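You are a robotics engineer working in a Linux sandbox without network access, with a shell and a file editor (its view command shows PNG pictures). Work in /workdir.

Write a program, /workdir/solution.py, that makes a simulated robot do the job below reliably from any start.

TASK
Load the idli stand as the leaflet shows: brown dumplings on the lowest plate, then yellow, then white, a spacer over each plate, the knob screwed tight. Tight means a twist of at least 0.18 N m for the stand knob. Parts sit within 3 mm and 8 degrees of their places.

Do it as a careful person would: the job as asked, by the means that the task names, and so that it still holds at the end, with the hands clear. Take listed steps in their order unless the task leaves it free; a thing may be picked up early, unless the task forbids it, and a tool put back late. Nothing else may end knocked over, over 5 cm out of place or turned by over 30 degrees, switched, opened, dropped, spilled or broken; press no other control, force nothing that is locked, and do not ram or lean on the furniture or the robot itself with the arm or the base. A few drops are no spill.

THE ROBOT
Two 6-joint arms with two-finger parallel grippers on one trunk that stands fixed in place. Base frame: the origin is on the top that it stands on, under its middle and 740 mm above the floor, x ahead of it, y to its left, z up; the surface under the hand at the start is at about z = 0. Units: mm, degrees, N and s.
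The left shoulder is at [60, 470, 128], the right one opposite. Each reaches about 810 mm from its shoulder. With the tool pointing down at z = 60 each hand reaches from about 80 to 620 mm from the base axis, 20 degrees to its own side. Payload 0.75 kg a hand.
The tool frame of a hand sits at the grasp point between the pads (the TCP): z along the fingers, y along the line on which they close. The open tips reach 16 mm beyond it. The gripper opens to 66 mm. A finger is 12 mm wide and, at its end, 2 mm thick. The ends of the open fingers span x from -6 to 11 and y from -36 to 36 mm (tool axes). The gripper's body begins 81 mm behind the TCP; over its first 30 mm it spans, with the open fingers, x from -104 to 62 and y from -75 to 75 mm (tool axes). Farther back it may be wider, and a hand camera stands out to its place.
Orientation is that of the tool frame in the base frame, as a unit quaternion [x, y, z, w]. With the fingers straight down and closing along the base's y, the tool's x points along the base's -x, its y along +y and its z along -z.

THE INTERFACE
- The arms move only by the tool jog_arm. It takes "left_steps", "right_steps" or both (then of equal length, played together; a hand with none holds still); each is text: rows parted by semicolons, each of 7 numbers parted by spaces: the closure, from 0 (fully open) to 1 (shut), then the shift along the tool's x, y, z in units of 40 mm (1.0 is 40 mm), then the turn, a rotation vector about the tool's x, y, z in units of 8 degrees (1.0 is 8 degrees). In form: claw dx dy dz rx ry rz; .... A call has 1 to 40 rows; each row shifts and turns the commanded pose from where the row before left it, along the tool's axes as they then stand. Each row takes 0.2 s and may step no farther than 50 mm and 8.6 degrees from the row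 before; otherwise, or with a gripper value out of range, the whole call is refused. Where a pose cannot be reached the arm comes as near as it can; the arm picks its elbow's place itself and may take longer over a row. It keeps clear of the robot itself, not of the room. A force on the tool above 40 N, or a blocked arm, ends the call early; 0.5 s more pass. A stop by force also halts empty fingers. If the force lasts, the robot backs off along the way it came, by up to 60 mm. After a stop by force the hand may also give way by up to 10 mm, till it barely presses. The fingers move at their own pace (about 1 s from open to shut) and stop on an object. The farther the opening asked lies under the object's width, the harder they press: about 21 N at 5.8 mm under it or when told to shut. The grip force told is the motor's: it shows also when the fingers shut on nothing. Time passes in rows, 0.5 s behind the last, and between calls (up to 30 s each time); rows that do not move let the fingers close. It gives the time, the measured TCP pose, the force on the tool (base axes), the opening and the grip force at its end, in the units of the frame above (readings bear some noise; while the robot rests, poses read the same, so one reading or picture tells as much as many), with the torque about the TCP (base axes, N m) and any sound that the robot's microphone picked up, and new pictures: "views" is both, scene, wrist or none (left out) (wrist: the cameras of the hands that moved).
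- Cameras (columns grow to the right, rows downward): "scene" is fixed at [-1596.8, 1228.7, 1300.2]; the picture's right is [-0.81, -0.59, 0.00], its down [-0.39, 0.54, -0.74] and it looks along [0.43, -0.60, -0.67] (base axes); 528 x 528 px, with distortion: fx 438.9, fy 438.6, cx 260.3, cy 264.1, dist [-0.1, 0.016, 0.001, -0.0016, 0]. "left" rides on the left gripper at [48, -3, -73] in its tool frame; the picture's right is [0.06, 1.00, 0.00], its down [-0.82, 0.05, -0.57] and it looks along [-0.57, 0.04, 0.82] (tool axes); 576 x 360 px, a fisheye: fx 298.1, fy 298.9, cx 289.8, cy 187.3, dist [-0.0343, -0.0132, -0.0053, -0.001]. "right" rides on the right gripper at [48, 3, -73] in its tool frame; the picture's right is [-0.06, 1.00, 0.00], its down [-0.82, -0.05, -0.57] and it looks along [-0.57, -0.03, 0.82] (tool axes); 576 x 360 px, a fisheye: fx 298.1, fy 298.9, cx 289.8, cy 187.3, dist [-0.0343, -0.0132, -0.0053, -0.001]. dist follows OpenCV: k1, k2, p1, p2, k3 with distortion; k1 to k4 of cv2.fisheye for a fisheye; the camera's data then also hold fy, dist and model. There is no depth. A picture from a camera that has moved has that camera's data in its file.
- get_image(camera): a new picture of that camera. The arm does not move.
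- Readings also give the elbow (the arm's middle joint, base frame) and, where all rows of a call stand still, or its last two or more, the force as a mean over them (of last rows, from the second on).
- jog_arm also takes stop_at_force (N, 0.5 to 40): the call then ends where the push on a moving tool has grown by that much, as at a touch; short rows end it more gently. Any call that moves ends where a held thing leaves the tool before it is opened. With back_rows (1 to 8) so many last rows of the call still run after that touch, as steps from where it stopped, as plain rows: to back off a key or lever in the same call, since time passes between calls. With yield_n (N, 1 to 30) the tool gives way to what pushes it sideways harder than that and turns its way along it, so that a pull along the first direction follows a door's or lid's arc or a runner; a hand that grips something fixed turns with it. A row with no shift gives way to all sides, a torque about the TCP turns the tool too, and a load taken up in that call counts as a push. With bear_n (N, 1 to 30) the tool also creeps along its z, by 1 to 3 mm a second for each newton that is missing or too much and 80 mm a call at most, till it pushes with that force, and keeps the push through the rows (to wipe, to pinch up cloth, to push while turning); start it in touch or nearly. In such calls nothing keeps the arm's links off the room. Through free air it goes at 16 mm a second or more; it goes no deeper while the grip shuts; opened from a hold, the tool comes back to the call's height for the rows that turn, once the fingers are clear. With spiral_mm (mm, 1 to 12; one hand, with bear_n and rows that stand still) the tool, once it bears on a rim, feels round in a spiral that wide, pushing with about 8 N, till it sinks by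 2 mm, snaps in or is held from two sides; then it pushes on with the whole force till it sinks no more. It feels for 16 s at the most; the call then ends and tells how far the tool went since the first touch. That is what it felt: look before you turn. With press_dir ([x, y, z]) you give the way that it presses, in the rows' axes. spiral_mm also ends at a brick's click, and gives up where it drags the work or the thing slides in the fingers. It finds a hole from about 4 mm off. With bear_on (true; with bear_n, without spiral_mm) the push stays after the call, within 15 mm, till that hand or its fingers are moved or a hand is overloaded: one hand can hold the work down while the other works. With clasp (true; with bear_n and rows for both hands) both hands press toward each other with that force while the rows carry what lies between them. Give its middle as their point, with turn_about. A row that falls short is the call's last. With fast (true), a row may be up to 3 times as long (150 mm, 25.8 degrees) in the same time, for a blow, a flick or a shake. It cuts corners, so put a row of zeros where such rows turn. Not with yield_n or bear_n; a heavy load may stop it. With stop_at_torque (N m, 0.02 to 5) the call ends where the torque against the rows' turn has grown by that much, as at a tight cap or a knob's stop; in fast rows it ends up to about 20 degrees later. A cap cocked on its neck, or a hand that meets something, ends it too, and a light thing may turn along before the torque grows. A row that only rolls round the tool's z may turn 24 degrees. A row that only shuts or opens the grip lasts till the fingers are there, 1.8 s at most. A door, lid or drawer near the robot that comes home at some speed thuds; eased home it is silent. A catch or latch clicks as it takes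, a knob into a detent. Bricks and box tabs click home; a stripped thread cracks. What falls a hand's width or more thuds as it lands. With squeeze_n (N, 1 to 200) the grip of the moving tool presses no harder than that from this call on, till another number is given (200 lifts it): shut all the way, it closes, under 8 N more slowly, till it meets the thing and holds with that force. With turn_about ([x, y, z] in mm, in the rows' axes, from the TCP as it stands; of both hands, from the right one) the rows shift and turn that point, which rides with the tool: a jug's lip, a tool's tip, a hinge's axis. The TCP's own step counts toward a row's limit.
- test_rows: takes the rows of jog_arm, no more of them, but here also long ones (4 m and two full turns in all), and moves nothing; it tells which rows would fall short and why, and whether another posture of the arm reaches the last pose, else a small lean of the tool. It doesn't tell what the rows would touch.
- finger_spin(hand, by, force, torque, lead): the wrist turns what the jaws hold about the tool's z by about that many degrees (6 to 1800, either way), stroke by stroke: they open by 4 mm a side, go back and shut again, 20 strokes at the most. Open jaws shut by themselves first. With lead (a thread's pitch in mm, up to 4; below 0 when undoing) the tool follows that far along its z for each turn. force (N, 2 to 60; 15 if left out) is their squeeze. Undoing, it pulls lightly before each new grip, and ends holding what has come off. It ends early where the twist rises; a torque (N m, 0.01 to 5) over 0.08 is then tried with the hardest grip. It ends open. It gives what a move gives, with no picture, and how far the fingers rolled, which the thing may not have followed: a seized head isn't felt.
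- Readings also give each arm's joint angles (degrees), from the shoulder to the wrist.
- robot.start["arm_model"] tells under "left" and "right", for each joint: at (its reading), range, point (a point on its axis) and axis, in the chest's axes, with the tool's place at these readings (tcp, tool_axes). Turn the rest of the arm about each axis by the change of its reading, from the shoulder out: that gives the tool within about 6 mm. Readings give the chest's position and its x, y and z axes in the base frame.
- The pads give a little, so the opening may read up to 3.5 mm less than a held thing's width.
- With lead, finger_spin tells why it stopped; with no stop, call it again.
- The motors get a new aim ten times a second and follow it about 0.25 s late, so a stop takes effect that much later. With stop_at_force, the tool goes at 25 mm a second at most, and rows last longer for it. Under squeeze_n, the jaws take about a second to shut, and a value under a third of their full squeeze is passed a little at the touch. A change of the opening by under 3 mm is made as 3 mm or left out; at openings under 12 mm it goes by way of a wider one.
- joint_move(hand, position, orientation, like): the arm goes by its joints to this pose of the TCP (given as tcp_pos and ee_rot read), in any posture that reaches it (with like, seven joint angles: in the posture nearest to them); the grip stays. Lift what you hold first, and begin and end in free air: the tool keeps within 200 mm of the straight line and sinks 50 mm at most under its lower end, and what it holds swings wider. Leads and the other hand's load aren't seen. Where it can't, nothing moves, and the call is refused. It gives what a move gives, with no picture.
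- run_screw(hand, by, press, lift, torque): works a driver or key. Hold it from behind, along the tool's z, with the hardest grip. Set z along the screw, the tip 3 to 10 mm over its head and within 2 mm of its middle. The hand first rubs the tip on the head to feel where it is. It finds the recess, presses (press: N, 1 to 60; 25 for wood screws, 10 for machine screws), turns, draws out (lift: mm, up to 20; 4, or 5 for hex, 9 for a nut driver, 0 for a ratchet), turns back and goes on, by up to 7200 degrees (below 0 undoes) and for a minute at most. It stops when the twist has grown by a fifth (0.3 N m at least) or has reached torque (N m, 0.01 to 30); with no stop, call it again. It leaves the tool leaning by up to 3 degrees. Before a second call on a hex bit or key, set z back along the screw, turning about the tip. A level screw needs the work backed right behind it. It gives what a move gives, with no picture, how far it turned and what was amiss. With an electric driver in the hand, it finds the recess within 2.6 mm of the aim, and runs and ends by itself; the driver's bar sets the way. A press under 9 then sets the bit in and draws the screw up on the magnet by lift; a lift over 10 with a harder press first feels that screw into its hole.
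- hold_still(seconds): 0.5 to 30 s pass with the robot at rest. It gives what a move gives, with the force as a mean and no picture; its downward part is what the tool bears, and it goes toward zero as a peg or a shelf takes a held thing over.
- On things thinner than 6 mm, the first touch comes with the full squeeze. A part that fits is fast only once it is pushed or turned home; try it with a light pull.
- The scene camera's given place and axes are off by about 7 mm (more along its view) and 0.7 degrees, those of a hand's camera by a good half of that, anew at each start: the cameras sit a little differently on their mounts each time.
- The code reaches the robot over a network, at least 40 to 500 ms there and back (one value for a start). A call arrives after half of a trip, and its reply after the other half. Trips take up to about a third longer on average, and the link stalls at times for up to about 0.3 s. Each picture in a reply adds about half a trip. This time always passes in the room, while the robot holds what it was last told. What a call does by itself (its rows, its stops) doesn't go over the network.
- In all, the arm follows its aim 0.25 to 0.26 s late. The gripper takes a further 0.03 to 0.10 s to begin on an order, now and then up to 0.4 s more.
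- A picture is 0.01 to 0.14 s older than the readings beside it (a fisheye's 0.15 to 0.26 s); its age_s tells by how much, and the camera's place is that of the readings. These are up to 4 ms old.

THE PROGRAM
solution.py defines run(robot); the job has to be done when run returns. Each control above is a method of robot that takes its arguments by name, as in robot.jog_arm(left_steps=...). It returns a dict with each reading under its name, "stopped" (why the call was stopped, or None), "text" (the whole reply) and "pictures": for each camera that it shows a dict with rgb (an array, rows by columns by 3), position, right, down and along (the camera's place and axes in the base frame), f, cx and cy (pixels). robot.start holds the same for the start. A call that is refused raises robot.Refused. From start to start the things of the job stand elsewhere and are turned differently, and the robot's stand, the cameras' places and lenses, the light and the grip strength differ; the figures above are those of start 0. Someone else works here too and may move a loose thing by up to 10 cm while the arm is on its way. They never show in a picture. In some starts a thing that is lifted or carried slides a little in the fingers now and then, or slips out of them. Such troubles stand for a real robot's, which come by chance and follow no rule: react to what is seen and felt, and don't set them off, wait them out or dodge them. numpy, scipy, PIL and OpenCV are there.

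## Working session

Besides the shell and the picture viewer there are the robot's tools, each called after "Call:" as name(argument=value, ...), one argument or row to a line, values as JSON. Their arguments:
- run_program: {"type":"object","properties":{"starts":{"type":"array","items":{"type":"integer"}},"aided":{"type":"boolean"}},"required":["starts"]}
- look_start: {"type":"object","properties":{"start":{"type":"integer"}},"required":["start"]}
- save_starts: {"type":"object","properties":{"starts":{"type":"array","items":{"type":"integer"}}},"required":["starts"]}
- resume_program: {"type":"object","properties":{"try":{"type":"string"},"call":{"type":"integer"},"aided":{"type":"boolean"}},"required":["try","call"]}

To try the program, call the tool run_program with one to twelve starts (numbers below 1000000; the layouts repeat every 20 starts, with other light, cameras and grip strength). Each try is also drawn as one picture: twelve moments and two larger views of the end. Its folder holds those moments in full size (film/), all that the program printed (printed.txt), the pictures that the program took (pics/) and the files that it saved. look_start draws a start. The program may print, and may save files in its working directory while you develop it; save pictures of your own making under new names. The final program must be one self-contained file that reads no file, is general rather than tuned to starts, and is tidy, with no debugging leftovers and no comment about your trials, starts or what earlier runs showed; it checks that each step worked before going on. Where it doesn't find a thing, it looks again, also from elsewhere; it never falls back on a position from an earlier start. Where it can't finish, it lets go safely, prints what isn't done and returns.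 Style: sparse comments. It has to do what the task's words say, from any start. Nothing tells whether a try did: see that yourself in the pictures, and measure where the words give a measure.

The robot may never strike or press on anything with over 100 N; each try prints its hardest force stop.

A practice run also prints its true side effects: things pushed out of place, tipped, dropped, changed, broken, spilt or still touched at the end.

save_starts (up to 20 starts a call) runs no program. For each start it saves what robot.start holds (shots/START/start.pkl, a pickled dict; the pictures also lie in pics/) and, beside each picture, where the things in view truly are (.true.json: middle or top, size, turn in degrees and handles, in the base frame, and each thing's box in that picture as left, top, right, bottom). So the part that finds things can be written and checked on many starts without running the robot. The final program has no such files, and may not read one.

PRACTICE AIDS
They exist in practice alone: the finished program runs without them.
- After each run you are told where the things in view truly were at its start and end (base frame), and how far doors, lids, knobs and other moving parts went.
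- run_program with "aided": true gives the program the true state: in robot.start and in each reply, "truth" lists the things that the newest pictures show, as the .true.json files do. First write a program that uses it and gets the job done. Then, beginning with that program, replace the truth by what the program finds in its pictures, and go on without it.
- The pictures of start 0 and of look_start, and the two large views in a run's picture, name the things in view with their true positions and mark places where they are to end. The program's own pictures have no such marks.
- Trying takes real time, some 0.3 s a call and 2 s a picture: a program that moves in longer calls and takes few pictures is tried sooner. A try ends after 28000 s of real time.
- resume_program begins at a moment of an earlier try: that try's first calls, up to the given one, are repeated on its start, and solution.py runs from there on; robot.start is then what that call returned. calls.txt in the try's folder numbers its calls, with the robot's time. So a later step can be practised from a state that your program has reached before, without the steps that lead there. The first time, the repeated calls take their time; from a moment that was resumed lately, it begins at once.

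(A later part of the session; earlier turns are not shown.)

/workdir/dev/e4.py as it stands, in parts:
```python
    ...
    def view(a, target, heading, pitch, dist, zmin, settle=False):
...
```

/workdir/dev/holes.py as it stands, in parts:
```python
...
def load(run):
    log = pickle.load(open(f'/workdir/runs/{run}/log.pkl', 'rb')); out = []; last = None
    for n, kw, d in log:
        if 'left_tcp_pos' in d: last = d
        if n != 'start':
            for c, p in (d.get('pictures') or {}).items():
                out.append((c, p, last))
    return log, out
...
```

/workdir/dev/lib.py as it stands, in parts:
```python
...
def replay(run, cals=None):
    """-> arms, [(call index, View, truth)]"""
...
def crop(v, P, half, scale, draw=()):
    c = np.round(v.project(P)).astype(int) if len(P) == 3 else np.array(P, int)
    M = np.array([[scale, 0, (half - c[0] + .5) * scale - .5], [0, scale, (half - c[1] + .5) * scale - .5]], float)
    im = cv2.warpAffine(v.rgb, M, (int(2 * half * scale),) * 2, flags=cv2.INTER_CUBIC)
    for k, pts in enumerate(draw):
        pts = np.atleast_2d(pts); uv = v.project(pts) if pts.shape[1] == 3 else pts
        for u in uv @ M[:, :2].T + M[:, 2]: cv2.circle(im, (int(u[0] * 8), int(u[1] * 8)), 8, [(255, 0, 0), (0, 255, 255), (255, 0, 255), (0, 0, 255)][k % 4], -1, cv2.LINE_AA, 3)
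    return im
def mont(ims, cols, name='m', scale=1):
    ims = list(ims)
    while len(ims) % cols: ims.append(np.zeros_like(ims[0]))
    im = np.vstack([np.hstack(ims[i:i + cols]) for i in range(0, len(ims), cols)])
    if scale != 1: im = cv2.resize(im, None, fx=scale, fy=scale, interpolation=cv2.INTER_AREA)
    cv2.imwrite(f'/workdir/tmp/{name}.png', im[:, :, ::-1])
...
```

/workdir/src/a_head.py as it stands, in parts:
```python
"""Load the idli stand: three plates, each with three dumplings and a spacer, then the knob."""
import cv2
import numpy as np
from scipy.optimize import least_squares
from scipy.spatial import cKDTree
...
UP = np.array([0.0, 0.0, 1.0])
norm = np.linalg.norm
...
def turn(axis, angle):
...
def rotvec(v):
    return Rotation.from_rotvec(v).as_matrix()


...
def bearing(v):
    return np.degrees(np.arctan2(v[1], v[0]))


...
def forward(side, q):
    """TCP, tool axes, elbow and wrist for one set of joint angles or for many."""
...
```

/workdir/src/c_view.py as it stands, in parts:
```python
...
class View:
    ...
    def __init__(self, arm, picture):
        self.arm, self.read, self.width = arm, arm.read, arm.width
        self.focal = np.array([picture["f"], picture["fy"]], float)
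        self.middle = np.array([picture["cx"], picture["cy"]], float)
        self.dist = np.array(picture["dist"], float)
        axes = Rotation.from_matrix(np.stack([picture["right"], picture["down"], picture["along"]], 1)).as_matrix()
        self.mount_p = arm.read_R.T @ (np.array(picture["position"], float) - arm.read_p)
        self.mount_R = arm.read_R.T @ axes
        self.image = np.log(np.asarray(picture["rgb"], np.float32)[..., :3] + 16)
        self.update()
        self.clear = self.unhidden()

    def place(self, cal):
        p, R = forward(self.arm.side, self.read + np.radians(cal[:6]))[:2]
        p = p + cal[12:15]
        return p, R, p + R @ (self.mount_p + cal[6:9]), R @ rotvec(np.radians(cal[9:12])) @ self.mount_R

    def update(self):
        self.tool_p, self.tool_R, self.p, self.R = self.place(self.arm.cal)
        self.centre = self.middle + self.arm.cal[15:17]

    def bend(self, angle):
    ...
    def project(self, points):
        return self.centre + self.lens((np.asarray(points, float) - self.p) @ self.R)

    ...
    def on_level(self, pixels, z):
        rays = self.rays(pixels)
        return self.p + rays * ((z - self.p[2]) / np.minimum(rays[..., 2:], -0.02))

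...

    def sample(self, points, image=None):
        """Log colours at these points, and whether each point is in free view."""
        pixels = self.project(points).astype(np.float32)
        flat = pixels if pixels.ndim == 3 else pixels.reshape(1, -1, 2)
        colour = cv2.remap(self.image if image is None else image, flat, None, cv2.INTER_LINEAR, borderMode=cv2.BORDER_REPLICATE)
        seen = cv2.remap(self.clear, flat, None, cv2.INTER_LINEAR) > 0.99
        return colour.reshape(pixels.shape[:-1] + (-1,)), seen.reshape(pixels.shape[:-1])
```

```bash
cd /workdir && cat dev/lib.py dev/rec.py dev/holes.py dev/e4.py dev/t2.py dev/mont.py
```

```text
import sys, glob, pickle, os
import numpy as np, cv2
np.set_printoptions(precision=2, suppress=True, linewidth=170)
_src = ''.join(open(f).read() for f in sorted(glob.glob('/workdir/src/*.py')))
open('/workdir/tmp/all.py', 'w').write(_src)
def dbg(*a): pass
exec(compile(_src, '/workdir/tmp/all.py', 'exec'))
class FakeRobot:
    def __init__(s, start): s.start = start
def replay(run, cals=None):
    """-> arms, [(call index, View, truth)]"""
    log = pickle.load(open(f'/workdir/runs/{run}/log.pkl', 'rb'))
    arms = {n: Arm(FakeRobot(log[0][2]), n) for n in ('left', 'right')}; out = []; truth = None
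    if cals:
        for n in arms: arms[n].cal = cals[n].copy()
    for i, (n, kw, d) in enumerate(log):
        truth = d.get('truth') or truth
        if 'left_tcp_pos' in d:
            for a in arms.values(): a.note(d)
        for c, p in (d.get('pictures') or {}).items():
            if c != 'scene' and n != 'start':
                v = View(arms[c], p); v.rgb = p['rgb']; v.call = i; v.truth = truth; v.pic = p; out.append(v)
    return arms, out, log
def crop(v, P, half, scale, draw=()):
    c = np.round(v.project(P)).astype(int) if len(P) == 3 else np.array(P, int)
    M = np.array([[scale, 0, (half - c[0] + .5) * scale - .5], [0, scale, (half - c[1] + .5) * scale - .5]], float)
    im = cv2.warpAffine(v.rgb, M, (int(2 * half * scale),) * 2, flags=cv2.INTER_CUBIC)
    for k, pts in enumerate(draw):
        pts = np.atleast_2d(pts); uv = v.project(pts) if pts.shape[1] == 3 else pts
        for u in uv @ M[:, :2].T + M[:, 2]: cv2.circle(im, (int(u[0] * 8), int(u[1] * 8)), 8, [(255, 0, 0), (0, 255, 255), (255, 0, 255), (0, 0, 255)][k % 4], -1, cv2.LINE_AA, 3)
    return im
def mont(ims, cols, name='m', scale=1):
    ims = list(ims)
    while len(ims) % cols: ims.append(np.zeros_like(ims[0]))
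    im = np.vstack([np.hstack(ims[i:i + cols]) for i in range(0, len(ims), cols)])
    if scale != 1: im = cv2.resize(im, None, fx=scale, fy=scale, interpolation=cv2.INTER_AREA)
    cv2.imwrite(f'/workdir/tmp/{name}.png', im[:, :, ::-1])
def circ(c, r, n=24):
    a = np.linspace(0, 2 * np.pi, n, endpoint=False); return np.array(c, float) + r * np.c_[np.cos(a), np.sin(a), 0 * a]
import pickle as _pickle, time as _time, traceback as _tb
class Rec:
    def __init__(s, robot):
        s.r = robot; s.start = robot.start; s.Refused = robot.Refused; s.log = [('start', {}, robot.start)]; s.t = 0; s.truth = robot.start.get('truth')
    def __getattr__(s, n):
        f = getattr(s.r, n)
        def g(**kw):
            d = f(**kw); s.log.append((n, kw, d)); s.t = d.get('t', s.t); s.truth = d.get('truth') or s.truth; return d
        return g
    def save(s): _pickle.dump(s.log, open('log.pkl', 'wb'))
_out = []
def dbg(*a):
    line = ' '.join(np.array2string(np.asarray(x), precision=2, suppress_small=True, max_line_width=200) if isinstance(x, np.ndarray) else ('%.2f' % x if isinstance(x, float) else str(x)) for x in a)
    _out.append('%3d %6.1f %s' % (len(REC.log) - 1, REC.t, line) if REC else line)
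REC = None
def dev_run(robot, fn):
    global REC
    REC = Rec(robot)
    try: fn(REC)
    except Exception: dbg(_tb.format_exc()); print(_tb.format_exc()[-600:])
    finally:
        REC.save(); open('dbg.txt', 'w').write('\n'.join(_out) + '\n')
from base import *
def spots(rgb):
    g = np.log(rgb.astype(np.float32).mean(2) + 12)
    out = []
    sig = [1.0, 1.5, 2.2, 3.3, 5.0]
    st = []
    for s in sig:
        b = cv2.GaussianBlur(g, (0, 0), s)
        xx = cv2.Sobel(b, -1, 2, 0, ksize=3) / 4; yy = cv2.Sobel(b, -1, 0, 2, ksize=3) / 4; xy = cv2.Sobel(b, -1, 1, 1, ksize=3) / 4
        lo = (xx + yy) / 2 - np.sqrt(((xx - yy) / 2) ** 2 + xy ** 2)
        st.append(lo * s * s)
    st = np.array(st); best = st.max(0); k = st.argmax(0)
    pk = (best == cv2.dilate(best, np.ones((5, 5)))) & (best > 0.045)
    for v, u in zip(*np.nonzero(pk)):
        if not (2 < u < 573 and 2 < v < 357): continue
        a = st[k[v, u]]
        du = np.clip((a[v, u - 1] - a[v, u + 1]) / (2 * (a[v, u - 1] + a[v, u + 1] - 2 * a[v, u]) - 1e-9), -1, 1)
        dv = np.clip((a[v - 1, u] - a[v + 1, u]) / (2 * (a[v - 1, u] + a[v + 1, u] - 2 * a[v, u]) - 1e-9), -1, 1)
        out.append([u + du, v + dv, sig[k[v, u]], best[v, u]])
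    return np.array(out).reshape(-1, 4)
def load(run):
    log = pickle.load(open(f'/workdir/runs/{run}/log.pkl', 'rb')); out = []; last = None
    for n, kw, d in log:
        if 'left_tcp_pos' in d: last = d
        if n != 'start':
            for c, p in (d.get('pictures') or {}).items():
                out.append((c, p, last))
    return log, out
if __name__ == '__main__':
    log, ps = load('004_start9')
    ims = []
    for c, p, d in ps[:4]:
        im = p['rgb'].copy()
        for u, v, s, b in spots(im): cv2.circle(im, (int(round(u)), int(round(v))), int(s * 2 + 2), (255, 0, 0), 1)
        ims.append(im)
    cv2.imwrite('/workdir/tmp/m.png', np.vstack([np.hstack(ims[:2]), np.hstack(ims[2:])])[:, :, ::-1])
    print(log[0][2]['truth'][:2]); print(log[5][2].get('truth'))
def survey(robot):
    L, R = Arm(robot, 'left'), Arm(robot, 'right')
    def line(a, p, Rm):
        p0, R0 = a.pose(); rv = Rotation.from_matrix(R0.T @ Rm).as_rotvec()
        return np.array([a.solve(p0 + (np.array(p) - p0) * s, R0 @ rotvec(rv * s)) for s in np.linspace(0, 1, 8)[1:]])
    def view(a, target, heading, pitch, dist, zmin, settle=False):
        Rm = facing(heading, pitch)
        for d in np.arange(dist, 500, 10):
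            p = np.array(target, float) - Rm @ (np.array([-0.27, 0, 0.96]) * d + [48, 0, -73.])
            if p[2] >= zmin: break
        q = a.solve(p, Rm)
        if not in_range(q): dbg('unreach', a.side, p, np.degrees(q)); return
        a.follow(line(a, p, Rm))
        a.learn(np.abs(a.way) > 0.9, 0.4)
        dbg(a.side, 'arr', a.pose()[0] - p, np.degrees(a.q - q))
        if settle:
            for i in range(9):
                ok = a.settle(tries=1); dbg('    ', ok, a.pose()[0] - p, np.degrees(a.q - q))
                if ok: break
        else: a.send(a.cmd[None])
        robot.get_image(camera=a.side)
    L.follow(line(L, [270, 250, 250], facing(-40, 0)))
    T = {}
    for t in robot.start['truth']: T.setdefault(t['name'].split()[-1], []).append(t['centre'])
    pl = np.mean(T['plate'], 0); st = np.array(T['stand'][0]); st[2] = 30; du = np.mean(T['dumpling'], 0) if len(T['dumpling']) == 9 else np.array([310, -275, 23.])
    view(L, [290, 250, 16], -40, -20, 300, 235)
    view(L, [380, 220, 16], 0, -10, 300, 235)
    view(L, [320, 0, 0], -60, 15, 300, 235)
    view(L, pl + [0, 30, 0], 50, 0, 200, 120, True)
    view(L, pl + [0, 30, 0], 0, 25, 200, 120, True)
    view(L, pl + [-30, 40, 0], -110, -20, 200, 130, True)
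    view(L, pl + [-40, -40, 0], -60, 30, 200, 130, True)
    view(L, st, -70, 20, 300, 235)
    L.follow(line(L, [250, 330, 250], facing(-40, 0)))
    view(R, [260, -280, 20], 0, -20, 300, 235)
    view(R, [400, -280, 20], 0, -10, 300, 235)
    view(R, du + [70, -30, 0], -60, 0, 200, 120, True)
    view(R, du + [70, -30, 0], 0, 25, 200, 120, True)
    view(R, du + [30, -40, 0], 100, -20, 200, 130, True)
    view(R, du + [30, 0, 0], 60, 30, 200, 130, True)
    view(R, st, 70, 15, 300, 235)
    view(R, (st + pl) / 2 + [-30, 0, 0], 80, 25, 300, 235)
def run(robot): dev_run(robot, survey)
from lib import *
from holes import spots
res=pickle.load(open('cal2.pkl','rb'))
CAL={'004_start0':[-0.66,0.15,-0.05,3.02,-0.96,-1.82,-5.14,2.4,-2.72,-0.19,-0.2,-0.07,-4.4,-4.25,-0.47,0,0],'004_start2':[-0.12,0.07,-0.06,0.77,0.02,-1.49,0.77,0.37,0.96,-0.15,-0.28,-0.04,-0.61,-1.38,-0.1,0,0],'004_start9':[0.2,-0.05,0.01,-0.59,1.13,-2.41,0.31,0.36,-2.07,-0.24,-0.51,-0.07,3.49,0.37,-1.28,0,0]}
ims=[]
for run in CAL:
    c=np.array(CAL[run]); c[15:]=1.3,0.4
    arms,vs,log=replay(run,{'left':c,'right':c})
    mx=np.max([v.rgb for v in vs[:8]],0); v=vs[0]
    im=mx.copy(); im[(v.clear-cv2.erode(v.clear,np.ones((3,3))))>0]=(255,0,0); ims.append(im)
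    # hub top height
    A=[];b=[]
    for v in vs:
        s=spots(v.rgb); s=s[s[:,3]>0.15]
        for t in log[0][2]['truth']:
            if t['name']=='idli plate':
                P=np.r_[t['centre'][:2],31.]; d=norm(s[:,:2]-v.project(P),axis=1); r=v.rays(s[d.argmin(),:2])
                if d.min()<3 and r[2]<-0.75:
                    q=v.p+r*((31-v.p[2])/r[2])-P; A.append(r[:2]/r[2]); b.append(q[:2])
    A=np.ravel(A); b=np.ravel(b); print(run,'bore z',31-A@b/(A@A),len(A))
    if run=='004_start9':
        st=np.array([319,-24,0.]); out=[]
        for v in sorted(vs,key=lambda v:norm(v.p-st)):
            if v.sample(np.array([st+[0,0,z] for z in (0,184)]))[1].all() and len(out)<2:
                out.append(crop(v,st+[0,0,10],50,4,[circ(st+[0,0,3],60),circ(st+[0,0,14],10,8)])); out.append(crop(v,st+[0,0,178],25,8,[circ(st+[0,0,170],4,6),circ(st+[0,0,184],3,6)]))
        P=np.array([249,163,16.]); k=0
        for v in sorted(vs,key=lambda v:norm(v.p-P)):
            if v.sample(circ(P,60))[1].all() and k<2:
                W=P+44*level(60); k+=1
                out.append(crop(v,P,100,2,[circ(P,76),circ(W,28),circ(W-[0,0,10],14,12),circ(P+[0,0,15],10,8)]))
        mont(out,4,'m2')
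mont(ims,3,scale=0.8)
import sys, cv2, numpy as np
out=sys.argv[1]; cols=int(sys.argv[2]); sc=float(sys.argv[3]); fs=sys.argv[4:]
ims=[]
for f in fs:
    im=cv2.imread(f); 
    if im.shape[:2]!=(360,576): im=cv2.copyMakeBorder(cv2.resize(im,(int(im.shape[1]*360/im.shape[0]),360)),0,0,0,max(0,576-int(im.shape[1]*360/im.shape[0])),0)[:,:576]
    im=cv2.resize(im,None,fx=sc,fy=sc,interpolation=cv2.INTER_AREA if sc<1 else cv2.INTER_CUBIC)
    cv2.putText(im,f.split('/')[-1][:-4],(4,14),0,0.5,(0,0,255),1); ims.append(im)
while len(ims)%cols: ims.append(np.zeros_like(ims[0]))
cv2.imwrite(out,np.vstack([np.hstack(ims[i:i+cols]) for i in range(0,len(ims),cols)]))
```

View /workdir/start0/pics/000_scene.png

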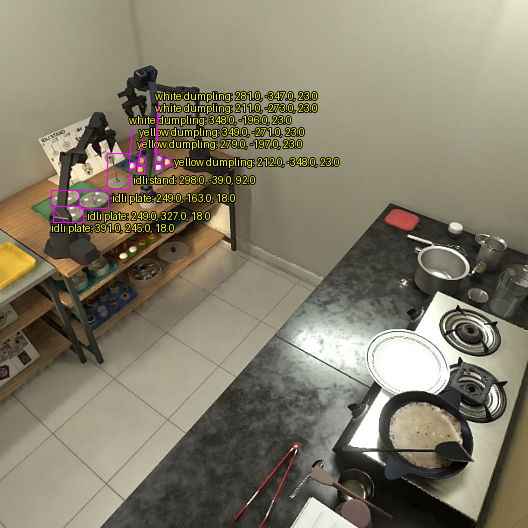

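```bash
cd /workdir && ls runs/007_start1/pics | head -30 && python3 dev/mont.py tmp/m.png 4 0.75 $(ls runs/007_start1/pics/*_left.png runs/007_start1/pics/*_right.png | grep -v 000_) && cat shots/1/pics/*scene*.true.json | python3 -c "
import json,sys
d=json.load(sys.stdin)
for t in (d if isinstance(d,list) else d.get('things',d)): print(t)
"
```

```text
000_left.json
000_left.png
000_right.json
000_right.png
000_scene.json
000_scene.png
004_left.json
004_left.png
008_left.json
008_left.png
011_left.json
011_left.png
022_left.json
022_left.png
025_left.json
025_left.png
029_left.json
029_left.png
032_left.json
032_left.png
036_left.json
036_left.png
041_right.json
041_right.png
044_right.json
044_right.png
057_right.json
057_right.png
061_right.json
061_right.png
{'name': 'idli stand', 'centre': [352.0, -76.0, 92.0], 'size': [120.0, 120.0, 184.0], 'yaw': -106.0, 'tilt': 0, 'foot_top_z': [0.0, 184.0], 'box': [133, 203, 150, 231]}
{'name': 'idli plate', 'centre': [299.0, 113.0, 18.0], 'size': [152.0, 150.0, 28.0], 'yaw': -90.0, 'tilt': 0, 'foot_top_z': [4.0, 32.0], 'box': [120, 235, 143, 250]}
{'name': 'brass spacer', 'centre': [475.0, -233.0, 15.0], 'size': [19.0, 19.0, 22.0], 'yaw': -90.0, 'tilt': 0, 'foot_top_z': [4.0, 26.0]}
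{'name': 'brown dumpling', 'centre': [268.0, -250.0, 23.0], 'size': [37.0, 37.0, 37.0], 'yaw': -90.0, 'tilt': 0, 'foot_top_z': [4.0, 41.0]}
{'name': 'brown dumpling', 'centre': [337.0, -325.0, 23.0], 'size': [37.0, 37.0, 37.0], 'yaw': -90.0, 'tilt': 0, 'foot_top_z': [4.0, 41.0]}
{'name': 'brown dumpling', 'centre': [406.0, -400.0, 23.0], 'size': [37.0, 37.0, 37.0], 'yaw': -90.0, 'tilt': 0, 'foot_top_z': [4.0, 41.0]}
{'name': 'idli plate', 'centre': [299.0, 277.0, 18.0], 'size': [152.0, 150.0, 28.0], 'yaw': -90.0, 'tilt': 0, 'foot_top_z': [4.0, 32.0], 'box': [102, 250, 127, 266]}
{'name': 'brass spacer', 'centre': [475.0, -288.0, 15.0], 'size': [19.0, 19.0, 22.0], 'yaw': -90.0, 'tilt': 0, 'foot_top_z': [4.0, 26.0]}
{'name': 'yellow dumpling', 'centre': [337.0, -250.0, 23.0], 'size': [37.0, 37.0, 37.0], 'yaw': -90.0, 'tilt': 0, 'foot_top_z': [4.0, 41.0]}
{'name': 'yellow dumpling', 'centre': [406.0, -325.0, 23.0], 'size': [37.0, 37.0, 37.0], 'yaw': -90.0, 'tilt': 0, 'foot_top_z': [4.0, 41.0]}
{'name': 'yellow dumpling', 'centre': [268.0, -400.0, 23.0], 'size': [37.0, 37.0, 37.0], 'yaw': -90.0, 'tilt': 0, 'foot_top_z': [4.0, 41.0]}
{'name': 'idli plate', 'centre': [441.0, 195.0, 18.0], 'size': [152.0, 150.0, 28.0], 'yaw': -90.0, 'tilt': 0, 'foot_top_z': [4.0, 32.0], 'box': [94, 238, 118, 253]}
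{'name': 'brass spacer', 'centre': [475.0, -343.0, 15.0], 'size': [19.0, 19.0, 22.0], 'yaw': -90.0, 'tilt': 0, 'foot_top_z': [4.0, 26.0]}
{'name': 'white dumpling', 'centre': [406.0, -250.0, 23.0], 'size': [37.0, 37.0, 37.0], 'yaw': -90.0, 'tilt': 0, 'foot_top_z': [4.0, 41.0]}
{'name': 'white dumpling', 'centre': [268.0, -325.0, 23.0], 'size': [37.0, 37.0, 37.0], 'yaw': -90.0, 'tilt': 0, 'foot_top_z': [4.0, 41.0]}
{'name': 'white dumpling', 'centre': [337.0, -400.0, 23.0], 'size': [37.0, 37.0, 37.0], 'yaw': -90.0, 'tilt': 0, 'foot_top_z': [4.0, 41.0]}
```

View /workdir/tmp/m.png

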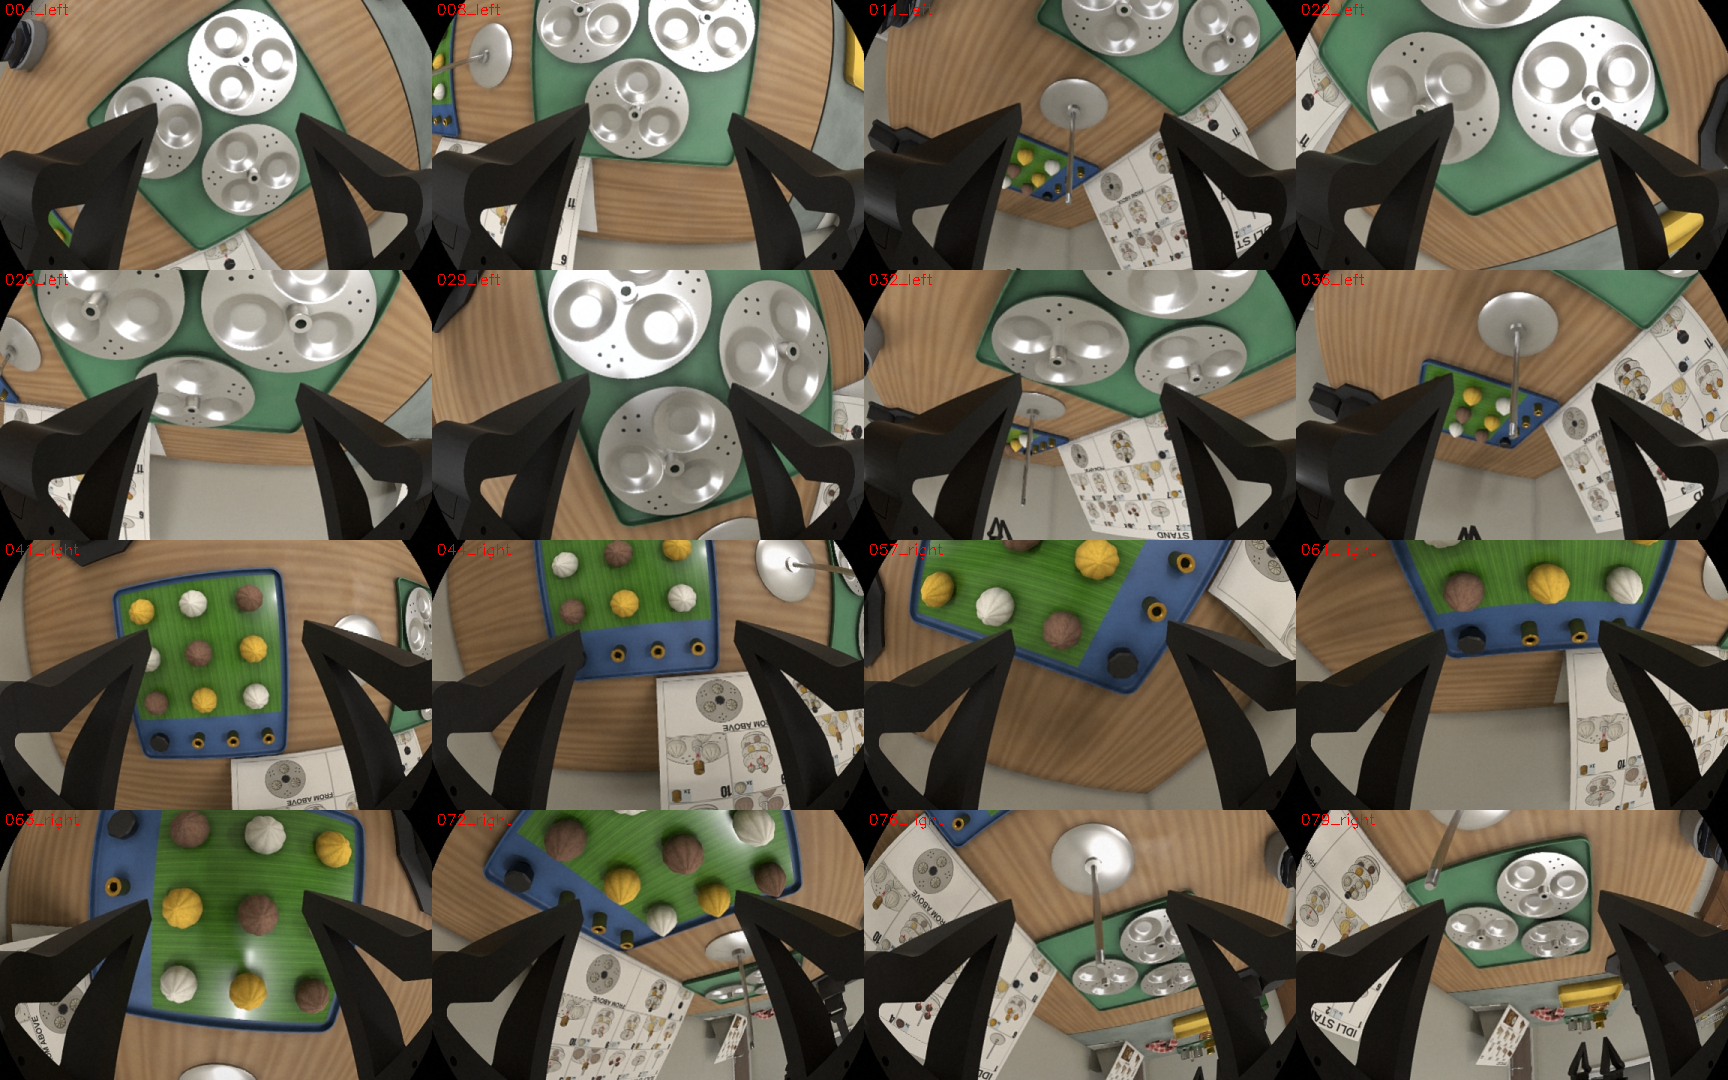

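```bash
cd /workdir && cat > dev/t3.py <<'EOF'
from lib import *
arms,vs,log=replay('007_start1')
v=vs[10]; w=vs[13]; u=vs[11]
ims=[crop(v,(345,160),45,5),crop(v,(390,92),30,7.5),crop(v,(310,35),45,5),crop(u,(335,55),45,5),crop(u,(235,130),30,7.5),crop(u,(312,125),30,7.5),crop(w,(198,143),30,7.5),crop(w,(110,125),45,5)]
mont(ims,4)
EOF
cd dev && python3 t3.py
```

```text
(no output)
```

View /workdir/tmp/m.png

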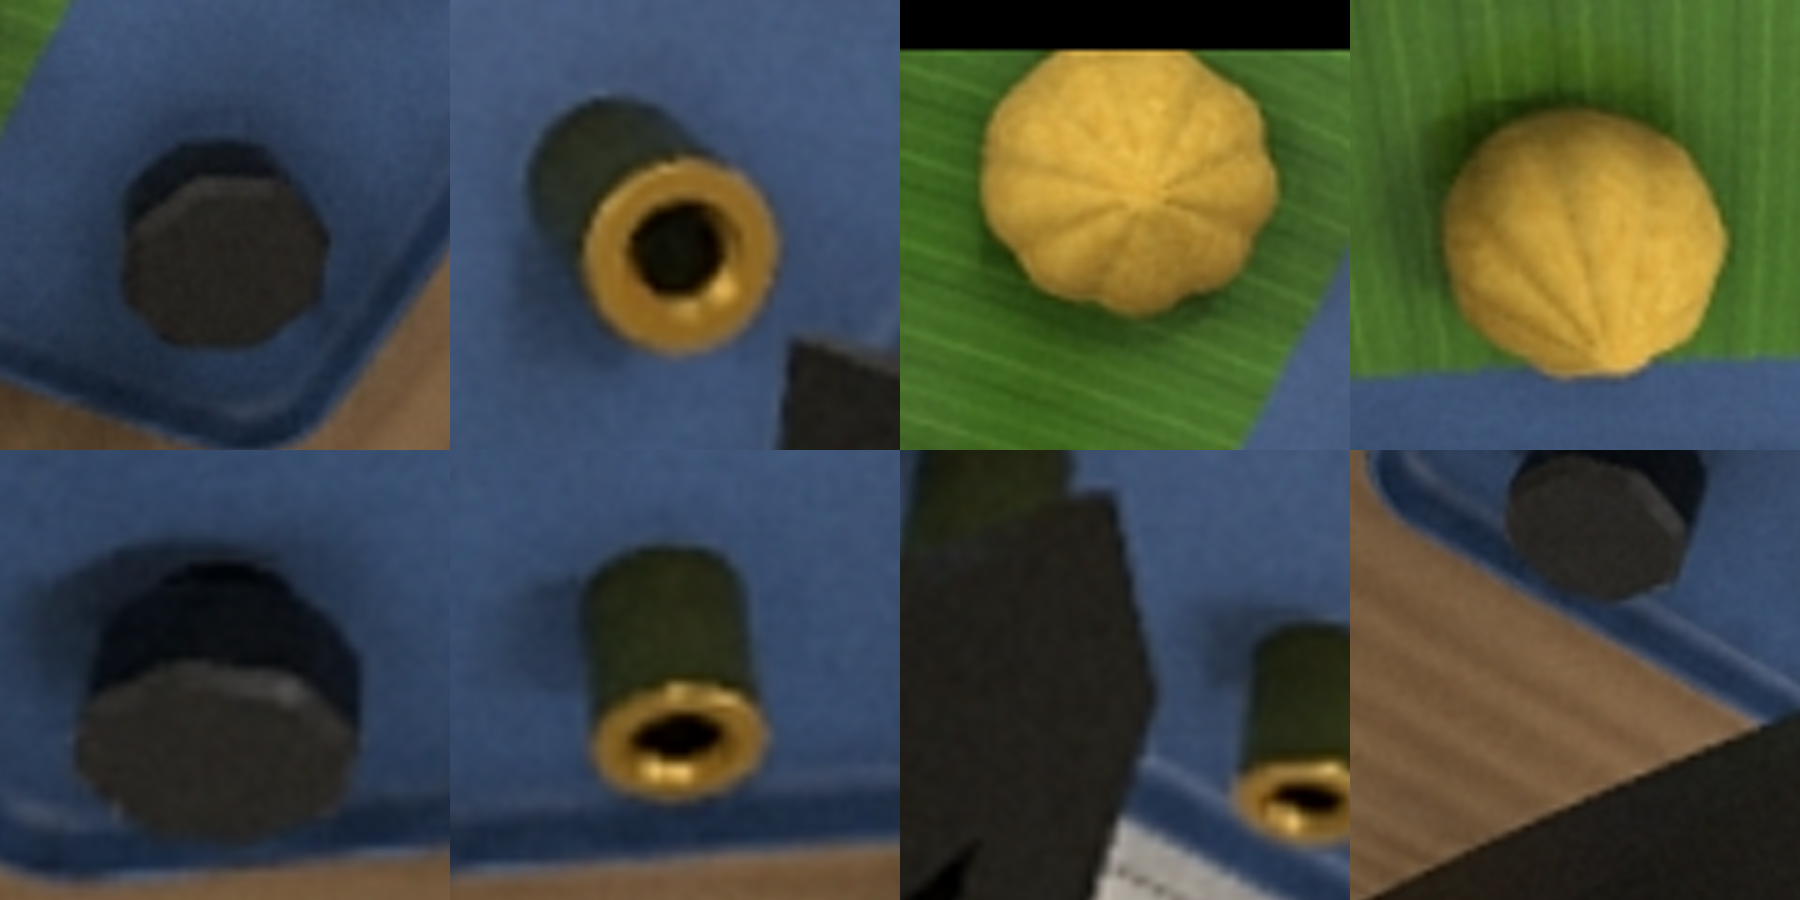

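```bash
cd /workdir && python3 - <<'EOF'
s=open('src/c_view.py').read()
s=s.replace('''        self.image = np.log(np.asarray(picture["rgb"], np.float32)[..., :3] + 16)
        self.update()
''','''        r, g, b = cv2.split(np.log(np.asarray(picture["rgb"], np.float32)[..., :3] + 16))
        self.image = cv2.merge([(r + g + b) / 3, r - g, b - g])
        self.update()
''')
s=s.replace('''    def place(self, cal):
        p, R = forward(self.arm.side, self.read + np.radians(cal[:6]))[:2]
        p = p + cal[12:15]
        return p, R, p + R @ (self.mount_p + cal[6:9]), R @ rotvec(np.radians(cal[9:12])) @ self.mount_R

    def update(self):
        self.tool_p, self.tool_R, self.p, self.R = self.place(self.arm.cal)
        self.centre = self.middle + self.arm.cal[15:17]
''','''    def place(self, cal, read):
        p, R = forward(self.arm.side, read + np.radians(cal[:6]))[:2]
        p = p + cal[12:15]
        return p, R, p + R @ (self.mount_p + cal[6:9]), R @ rotvec(np.radians(cal[9:12])) @ self.mount_R

    def update(self):
        self.tool_p, self.tool_R, self.p, self.R = self.place(self.arm.cal, self.read)
        self.centre = self.middle + self.arm.cal[15:17]
''')
i=s.index('    def sample(')
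s=s[:i]+'''    def pick(self, pixels, image=None):
        """The picture's values at these pixels, and whether each is in free view."""
        flat = np.clip(pixels, -9, 999).astype(np.float32).reshape(-1, 2)
        count = len(flat)
        flat = np.pad(flat, ((0, -count % 256), (0, 0))).reshape(-1, 256, 2)
        image = self.image if image is None else image
        values = cv2.remap(image, flat, None, cv2.INTER_LINEAR, borderMode=cv2.BORDER_REPLICATE)
        seen = cv2.remap(self.clear, flat, None, cv2.INTER_LINEAR) > 0.99
        shape = pixels.shape[:-1]
        return values.reshape(flat.size // 2, -1)[:count].reshape(shape + (-1,)), seen.ravel()[:count].reshape(shape)

    def sample(self, points):
        return self.pick(self.project(points))

    def sees(self, points):
        return self.sample(np.atleast_2d(points))[1]

    def edges(self, blur):
        """The colour gradient's structure tensor: xx - yy, 2 xy and xx + yy."""
        smooth = cv2.GaussianBlur(self.image, (0, 0), blur) * np.float32([1.0, 1.6, 0.8])
        dx, dy = cv2.Sobel(smooth, -1, 1, 0) * (blur / 8), cv2.Sobel(smooth, -1, 0, 1) * (blur / 8)
        xx, xy, yy = (dx * dx).sum(2), (dx * dy).sum(2), (dy * dy).sum(2)
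        return cv2.merge([xx - yy, 2 * xy, xx + yy])

    @cached_property
    def fine_edges(self):
        return self.edges(0.9)

    @cached_property
    def edge_ways(self):
        tensor = cv2.GaussianBlur(self.edges(1.2), (0, 0), 1.2)
        return tensor[..., :2] / (tensor[..., 2:] + 0.03**2)

    @cached_property
    def spots(self):
        """Pixels and strengths of small dark blobs."""
        layers = []
        for blur in (1.0, 1.5, 2.2, 3.3, 5.0):
            smooth = cv2.GaussianBlur(self.image[..., 0], (0, 0), blur)
            xx, yy, xy = (cv2.Sobel(smooth, -1, i, j) / 4 for i, j in ((2, 0), (0, 2), (1, 1)))
            layers.append(((xx + yy) / 2 - np.hypot((xx - yy) / 2, xy)) * blur**2)
        layers = np.array(layers)
        best = layers.max(0)
        v, u = np.nonzero((best == cv2.dilate(best, np.ones((5, 5)))) & (best > 0.04) & (self.clear > 0))
        k = layers[:, v, u].argmax(0)
        top = best[v, u]
        shift = [np.clip((a - b) / (2 * (a + b - 2 * top) - 1e-9), -1, 1)
                 for a, b in ((layers[k, v, u - 1], layers[k, v, u + 1]), (layers[k, v - 1, u], layers[k, v + 1, u]))]
        return np.c_[u + shift[0], v + shift[1]], top
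'''
open('src/c_view.py','w').write(s)
s=open('src/a_head.py').read()
s=s.replace('import cv2\n','from functools import cached_property\n\nimport cv2\n',1)
open('src/a_head.py','w').write(s)
EOF
cat > src/d_find.py <<'EOF'


# ---------------------------------------------------------------- finding things

def circle(radius, z=0.0, count=48, start=0.0):
    a = np.radians(start) + np.arange(count) * 2 * np.pi / count
    return np.c_[radius * np.cos(a), radius * np.sin(a), np.full(count, float(z))]


def lathe(*profile):
    return np.vstack([circle(radius, z) for z, radius in profile])


# Each thing's frame has its origin in the middle of its foot. Outlines are lists of convex point sets.
TRAY_FLOOR = 4.0
SHEET, HUB_TOP = 12.0, 27.5
HOLES = np.vstack([np.array([(48, 0, SHEET), (66, 0, SHEET), (58, 10, SHEET), (58, -10, SHEET)]) @ turn(2, a).T
                   for a in np.radians([0, 120, 240])])
ROD_TOP = 184.0
OUTLINE = {
    "dumpling": [lathe((0, 11), (3, 15), (8, 17.6), (13, 18.3), (19, 17), (25, 13), (31, 6.5), (36.5, 1.5))],
    "spacer": [lathe((0, 9.5), (22, 9.5)), circle(9.5, 22)],
    "knob": [np.vstack([circle(16, 8, 8), circle(16, 22, 8), circle(9, 0)]), circle(15.5, 22.5, 8)],
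    "stand": [lathe((0, 60), (3, 60)), lathe((30, 4), (170, 4))],
}
COLOURS = {"brown": (0.40, -0.25), "yellow": (0.25, -1.3), "white": (0.05, -0.15)}


class Thing:
    def __init__(self, kind, p, R=None, score=0.0):
        self.kind, self.p, self.score = kind, np.array(p, float), score
        self.R = np.eye(3) if R is None else R
        self.colour = None

    @property
    def yaw(self):
        return bearing(self.R[:, 0])

    def at(self, points):
        return self.p + np.asarray(points, float) @ self.R.T


def unit(v):
    return v / (norm(v, axis=-1, keepdims=True) + 1e-12)


def outline(view, thing, parts):
    """Points on the outlines of a thing's parts as the view sees them, and the normals there in the picture."""
    points, ahead = [], []
    for part in parts:
        cloud = thing.at(part)
        along = unit(unit(cloud - view.p).mean(0))
        side = unit(np.cross(along, view.R[:, 1]))
        flat = (cloud - view.p) @ np.c_[side, np.cross(along, side)] / np.maximum((cloud - view.p) @ along, 1)[:, None]
        hull = cv2.convexHull(np.float32(1000 * flat), returnPoints=False)[:, 0]
        ring = cloud[np.r_[hull, hull[0]]]
        length = np.r_[0, np.cumsum(norm(np.diff(view.project(ring), axis=0), axis=1) + 1e-6)]
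        at = np.linspace(0, length[-1], int(np.clip(length[-1] / 2, 16, 90)), endpoint=False)
        for out, shift in ((points, 0), (ahead, 0.3)):
            out.append(np.stack([np.interp(at + shift, length, ring[:, k]) for k in range(3)], 1))
    points = np.vstack(points)
    tangents = unit(view.project(np.vstack(ahead)) - view.project(points))
    return points, tangents[:, ::-1] * [1, -1]


def shifted(thing, step, pivot):
    """The thing moved by a shift and a turn (degrees) about a point."""
    spin = rotvec(np.radians(step[3:]))
    moved = Thing(thing.kind, pivot + spin @ (thing.p - pivot) + step[:3], spin @ thing.R, thing.score)
    moved.colour = thing.colour
    return moved


def fit_outline(view, thing, spread, parts=None, pivot=None):
    """Lay a thing's outline on the picture's edges. The rows of spread are the ways in which it may be off."""
    parts = parts or OUTLINE[thing.kind]
    spread = np.diag(spread)[np.array(spread) > 0] if np.ndim(spread) == 1 else np.array(spread, float)
    pivot = thing.p if pivot is None else pivot
    dice = np.random.default_rng(0)
    best, fitted = np.zeros(len(spread)), thing
    for scale in (1.0, 0.3):
        points, normals = outline(view, fitted, parts)
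        pixels = view.project(points)
        slopes = np.stack([((view.project(points + 0.01 * (s[:3] + np.cross(np.radians(s[3:]), points - pivot))) - pixels)
                            * normals).sum(1) * 100 for s in spread])
        reach = int(np.clip(2.5 * scale * norm(slopes, axis=0).max() + 3, 4, 40))
        offsets = np.arange(-reach, reach + 0.01, 0.5)
        tensor, seen = view.pick(pixels[:, None] + normals[:, None] * offsets[:, None], view.fine_edges)
        across = tensor[..., 0] * (normals[:, :1]**2 - normals[:, 1:]**2) + tensor[..., 1] * 2 * normals[:, :1] * normals[:, 1:]
        strength = np.sqrt(np.maximum(across, 0)) * seen
        strength /= ndimage.maximum_filter1d(strength, 13, axis=1) * 0.8 + 0.03
        strength[~seen] = 0.3
        rows = np.arange(len(points))
        start, cloud = best.copy(), best + dice.normal(size=(1500, len(spread))) * scale
        for _ in range(6):
            at = np.clip(((cloud - start) @ slopes + reach) * 2, 0, len(offsets) - 1.001)
            low = at.astype(int)
            values = strength[rows, low] * (low + 1 - at) + strength[rows, low + 1] * (at - low)
            order = np.argsort(0.004 * (cloud**2).sum(1) - values.mean(1))[:25]
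            best, elite = cloud[order[0]], cloud[order]
            cloud = np.vstack([best, best + dice.normal(size=(300, 25)) @ (elite - best) / 6])
        fitted = shifted(thing, best @ spread, pivot)
    visible = seen[rows, low[order[0]]]
    fitted.seen = visible.mean()
    fitted.score = values[order[0]][visible].mean() if visible.sum() > 5 else 0.0
    return fitted


def round_things(view, z, radius, ball, least):
    """Places at height z where the picture shows a ring of this radius, the best first."""
    step = min(max(radius / 8, 1.5), 3.0)
    x, y = (view.p[k] + np.arange(-1, 1, step / (1.3 * (view.p[2] - z))) * 1.3 * (view.p[2] - z) for k in (0, 1))
    grid = np.stack(np.broadcast_arrays(x[:, None], y, z), -1)
    rays = unit(grid - view.p)
    use = view.sample(grid)[1] & (rays[..., 2] < -0.55) & (np.abs(grid[..., 0] - 340) < 240) & (np.abs(grid[..., 1]) < 560)
    if not use.any():
        return []
    normal = rays[use] if ball else UP[None]
    one = unit(np.cross(normal, [0, 1, 0]))
    a = circle(radius, count=20)
    pixels = view.project(grid[use][:, None] + a[:, :1] * one[:, None] + a[:, 1:2] * np.cross(normal, one)[:, None])
    t = unit(np.roll(pixels, -1, 1) - np.roll(pixels, 1, 1))
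    ways, seen = view.pick(pixels, view.edge_ways)
    agree = ways[..., 0] * (t[..., 1]**2 - t[..., 0]**2) - ways[..., 1] * 2 * t[..., 0] * t[..., 1]
    score = np.zeros(use.shape)
    score[use] = (agree * seen).sum(1) / np.maximum(seen.sum(1), 15)
    peaks = (score == ndimage.maximum_filter(score, int(1.5 * radius / step))) & (score > least)
    return [(grid[peaks][k], score[peaks][k]) for k in np.argsort(-score[peaks])[:20]]


def tint(view, points):
    """Median brightness, red and blue at these points."""
    values, seen = view.sample(points)
    return np.median(values[seen], 0) if seen.any() else np.full(3, np.nan)


def plates_in(view, foot):
    """Plates with their foot at this height, known by their holes: (plate, hole numbers, pixels)."""
    pixels = view.spots[0][np.argsort(-view.spots[1])[:160]]
    pixels = pixels[view.rays(pixels)[:, 2] < -0.4]
    pattern = HOLES[:, 0] + 1j * HOLES[:, 1]
    found = []
    while len(pixels) >= 6:
        flat = view.on_level(pixels, foot + SHEET)[:, :2] @ [1, 1j]
        tree = cKDTree(np.c_[flat.real, flat.imag])
        gaps = flat - flat[:, None]
        scales, middles = [], []
        for k in range(4):
            factor = gaps / (pattern[k + 4] - pattern[k])
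            i, j = np.nonzero(np.abs(np.abs(factor) - 1) < 0.1)
            scales.append(factor[i, j])
            middles.append(flat[i] - factor[i, j] * pattern[k])
        guesses = np.concatenate(middles)[:, None] + np.concatenate(scales)[:, None] * pattern
        if not len(guesses):
            break
        misses = tree.query(np.stack([guesses.real, guesses.imag], -1), distance_upper_bound=6)[0]
        guess = guesses[np.exp(-(misses / 2.5)**2).sum(1).argmax()]
        guess = np.c_[guess.real, guess.imag]
        basis = np.c_[HOLES[:, :2], np.ones(12)]
        for limit in (5.0, 2.5, 1.6):
            miss, index = tree.query(guess)
            hit = miss < limit
            if hit.sum() < 6:
                return found
            mapping = np.linalg.lstsq(basis[hit], tree.data[index[hit]], rcond=None)[0]
            guess = basis @ mapping
        yaw = np.arctan2(mapping[0, 1] - mapping[1, 0], mapping[0, 0] + mapping[1, 1])
        plate = Thing("plate", [*mapping[2], foot], turn(2, yaw), hit.sum())
        found.append((plate, np.nonzero(hit)[0], pixels[index[hit]]))
        pixels = pixels[np.abs(flat - mapping[2] @ [1, 1j]) > 74]
    return found
EOF
sed -i 's/^from scipy.optimize import least_squares/from scipy import ndimage\nfrom scipy.optimize import least_squares/' src/a_head.py
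cat > dev/t4.py <<'EOF'
from lib import *
import time
for run in sorted(glob.glob('/workdir/runs/007_*')):
    arms,vs,log=replay(run.split('/')[-1]); out=[]
    for v in vs:
        t0=time.time(); P=plates_in(v,4.0); t1=time.time()-t0
        T=np.array([t['centre'] for t in log[0][2]['truth']+v.truth if t['name']=='idli plate'])
        out.append(' '.join('%d/%d'%(p.score,norm(T[:,:2]-p.p[:2],axis=1).min()) for p,_,_ in P))
    print(run[-8:],'%.2f'%t1,' | '.join(out))
EOF
cd dev && python3 t4.py
```

```text
7_start1 0.02 12/14 12/10 8/12 | 12/13 7/17 | 10/20 8/15 | 9/15 8/9 | 10/18 10/15 8/11 | 9/5 8/10 7/9 | 12/7 10/5 |  | 7/51 6/410 | 6/443 |  |  |  |  | 6/26 7/375 | 12/18 9/20 8/24
_start13 0.02 12/5 8/15 | 12/15 8/24 |  | 9/11 8/2 | 8/12 8/8 6/7 | 12/10 9/3 8/13 | 12/0 6/18 |  |  |  |  |  |  |  | 6/501 6/84 | 12/4 11/2
_start15 0.02 12/3 12/1 8/2 | 12/1 6/3 | 10/9 8/4 | 11/5 8/7 | 8/4 8/10 | 10/3 8/5 7/6 | 12/8 10/3 |  | 6/18 |  |  |  |  |  | 7/12 6/90 | 12/4 8/10
_start18 0.01 12/4 12/12 8/13 | 12/6 |  | 10/10 8/1 | 8/11 10/2 6/12 | 9/11 8/3 7/13 | 12/17 9/1 |  |  |  |  |  |  |  | 7/48 | 11/35
7_start3 0.01 10/15 8/14 | 12/15 7/12 | 8/20 | 12/2 8/10 | 8/12 7/1 | 10/9 12/16 8/16 | 10/14 6/10 6/28 |  |  |  |  |  |  |  | 6/492 | 12/19 7/40
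7_start5 0.01 12/5 8/8 8/12 | 11/13 10/9 |  | 9/11 8/7 | 8/8 8/14 | 11/5 8/7 7/11 | 12/17 12/5 |  |  |  |  |  |  |  |  | 9/28
7_start7 0.01 12/4 10/3 6/1 | 12/5 | 8/6 7/4 | 11/8 8/7 | 8/7 8/9 | 11/4 9/1 8/5 | 12/4 9/8 |  |  |  |  |  |  |  |  | 11/28
7_start8 0.01 12/7 9/3 6/9 | 12/4 | 8/1 7/3 | 12/3 8/5 | 8/6 7/5 | 9/6 9/2 8/8 | 12/4 10/6 |  | 7/27 |  |  |  |  | 6/419 |  | 12/24
```

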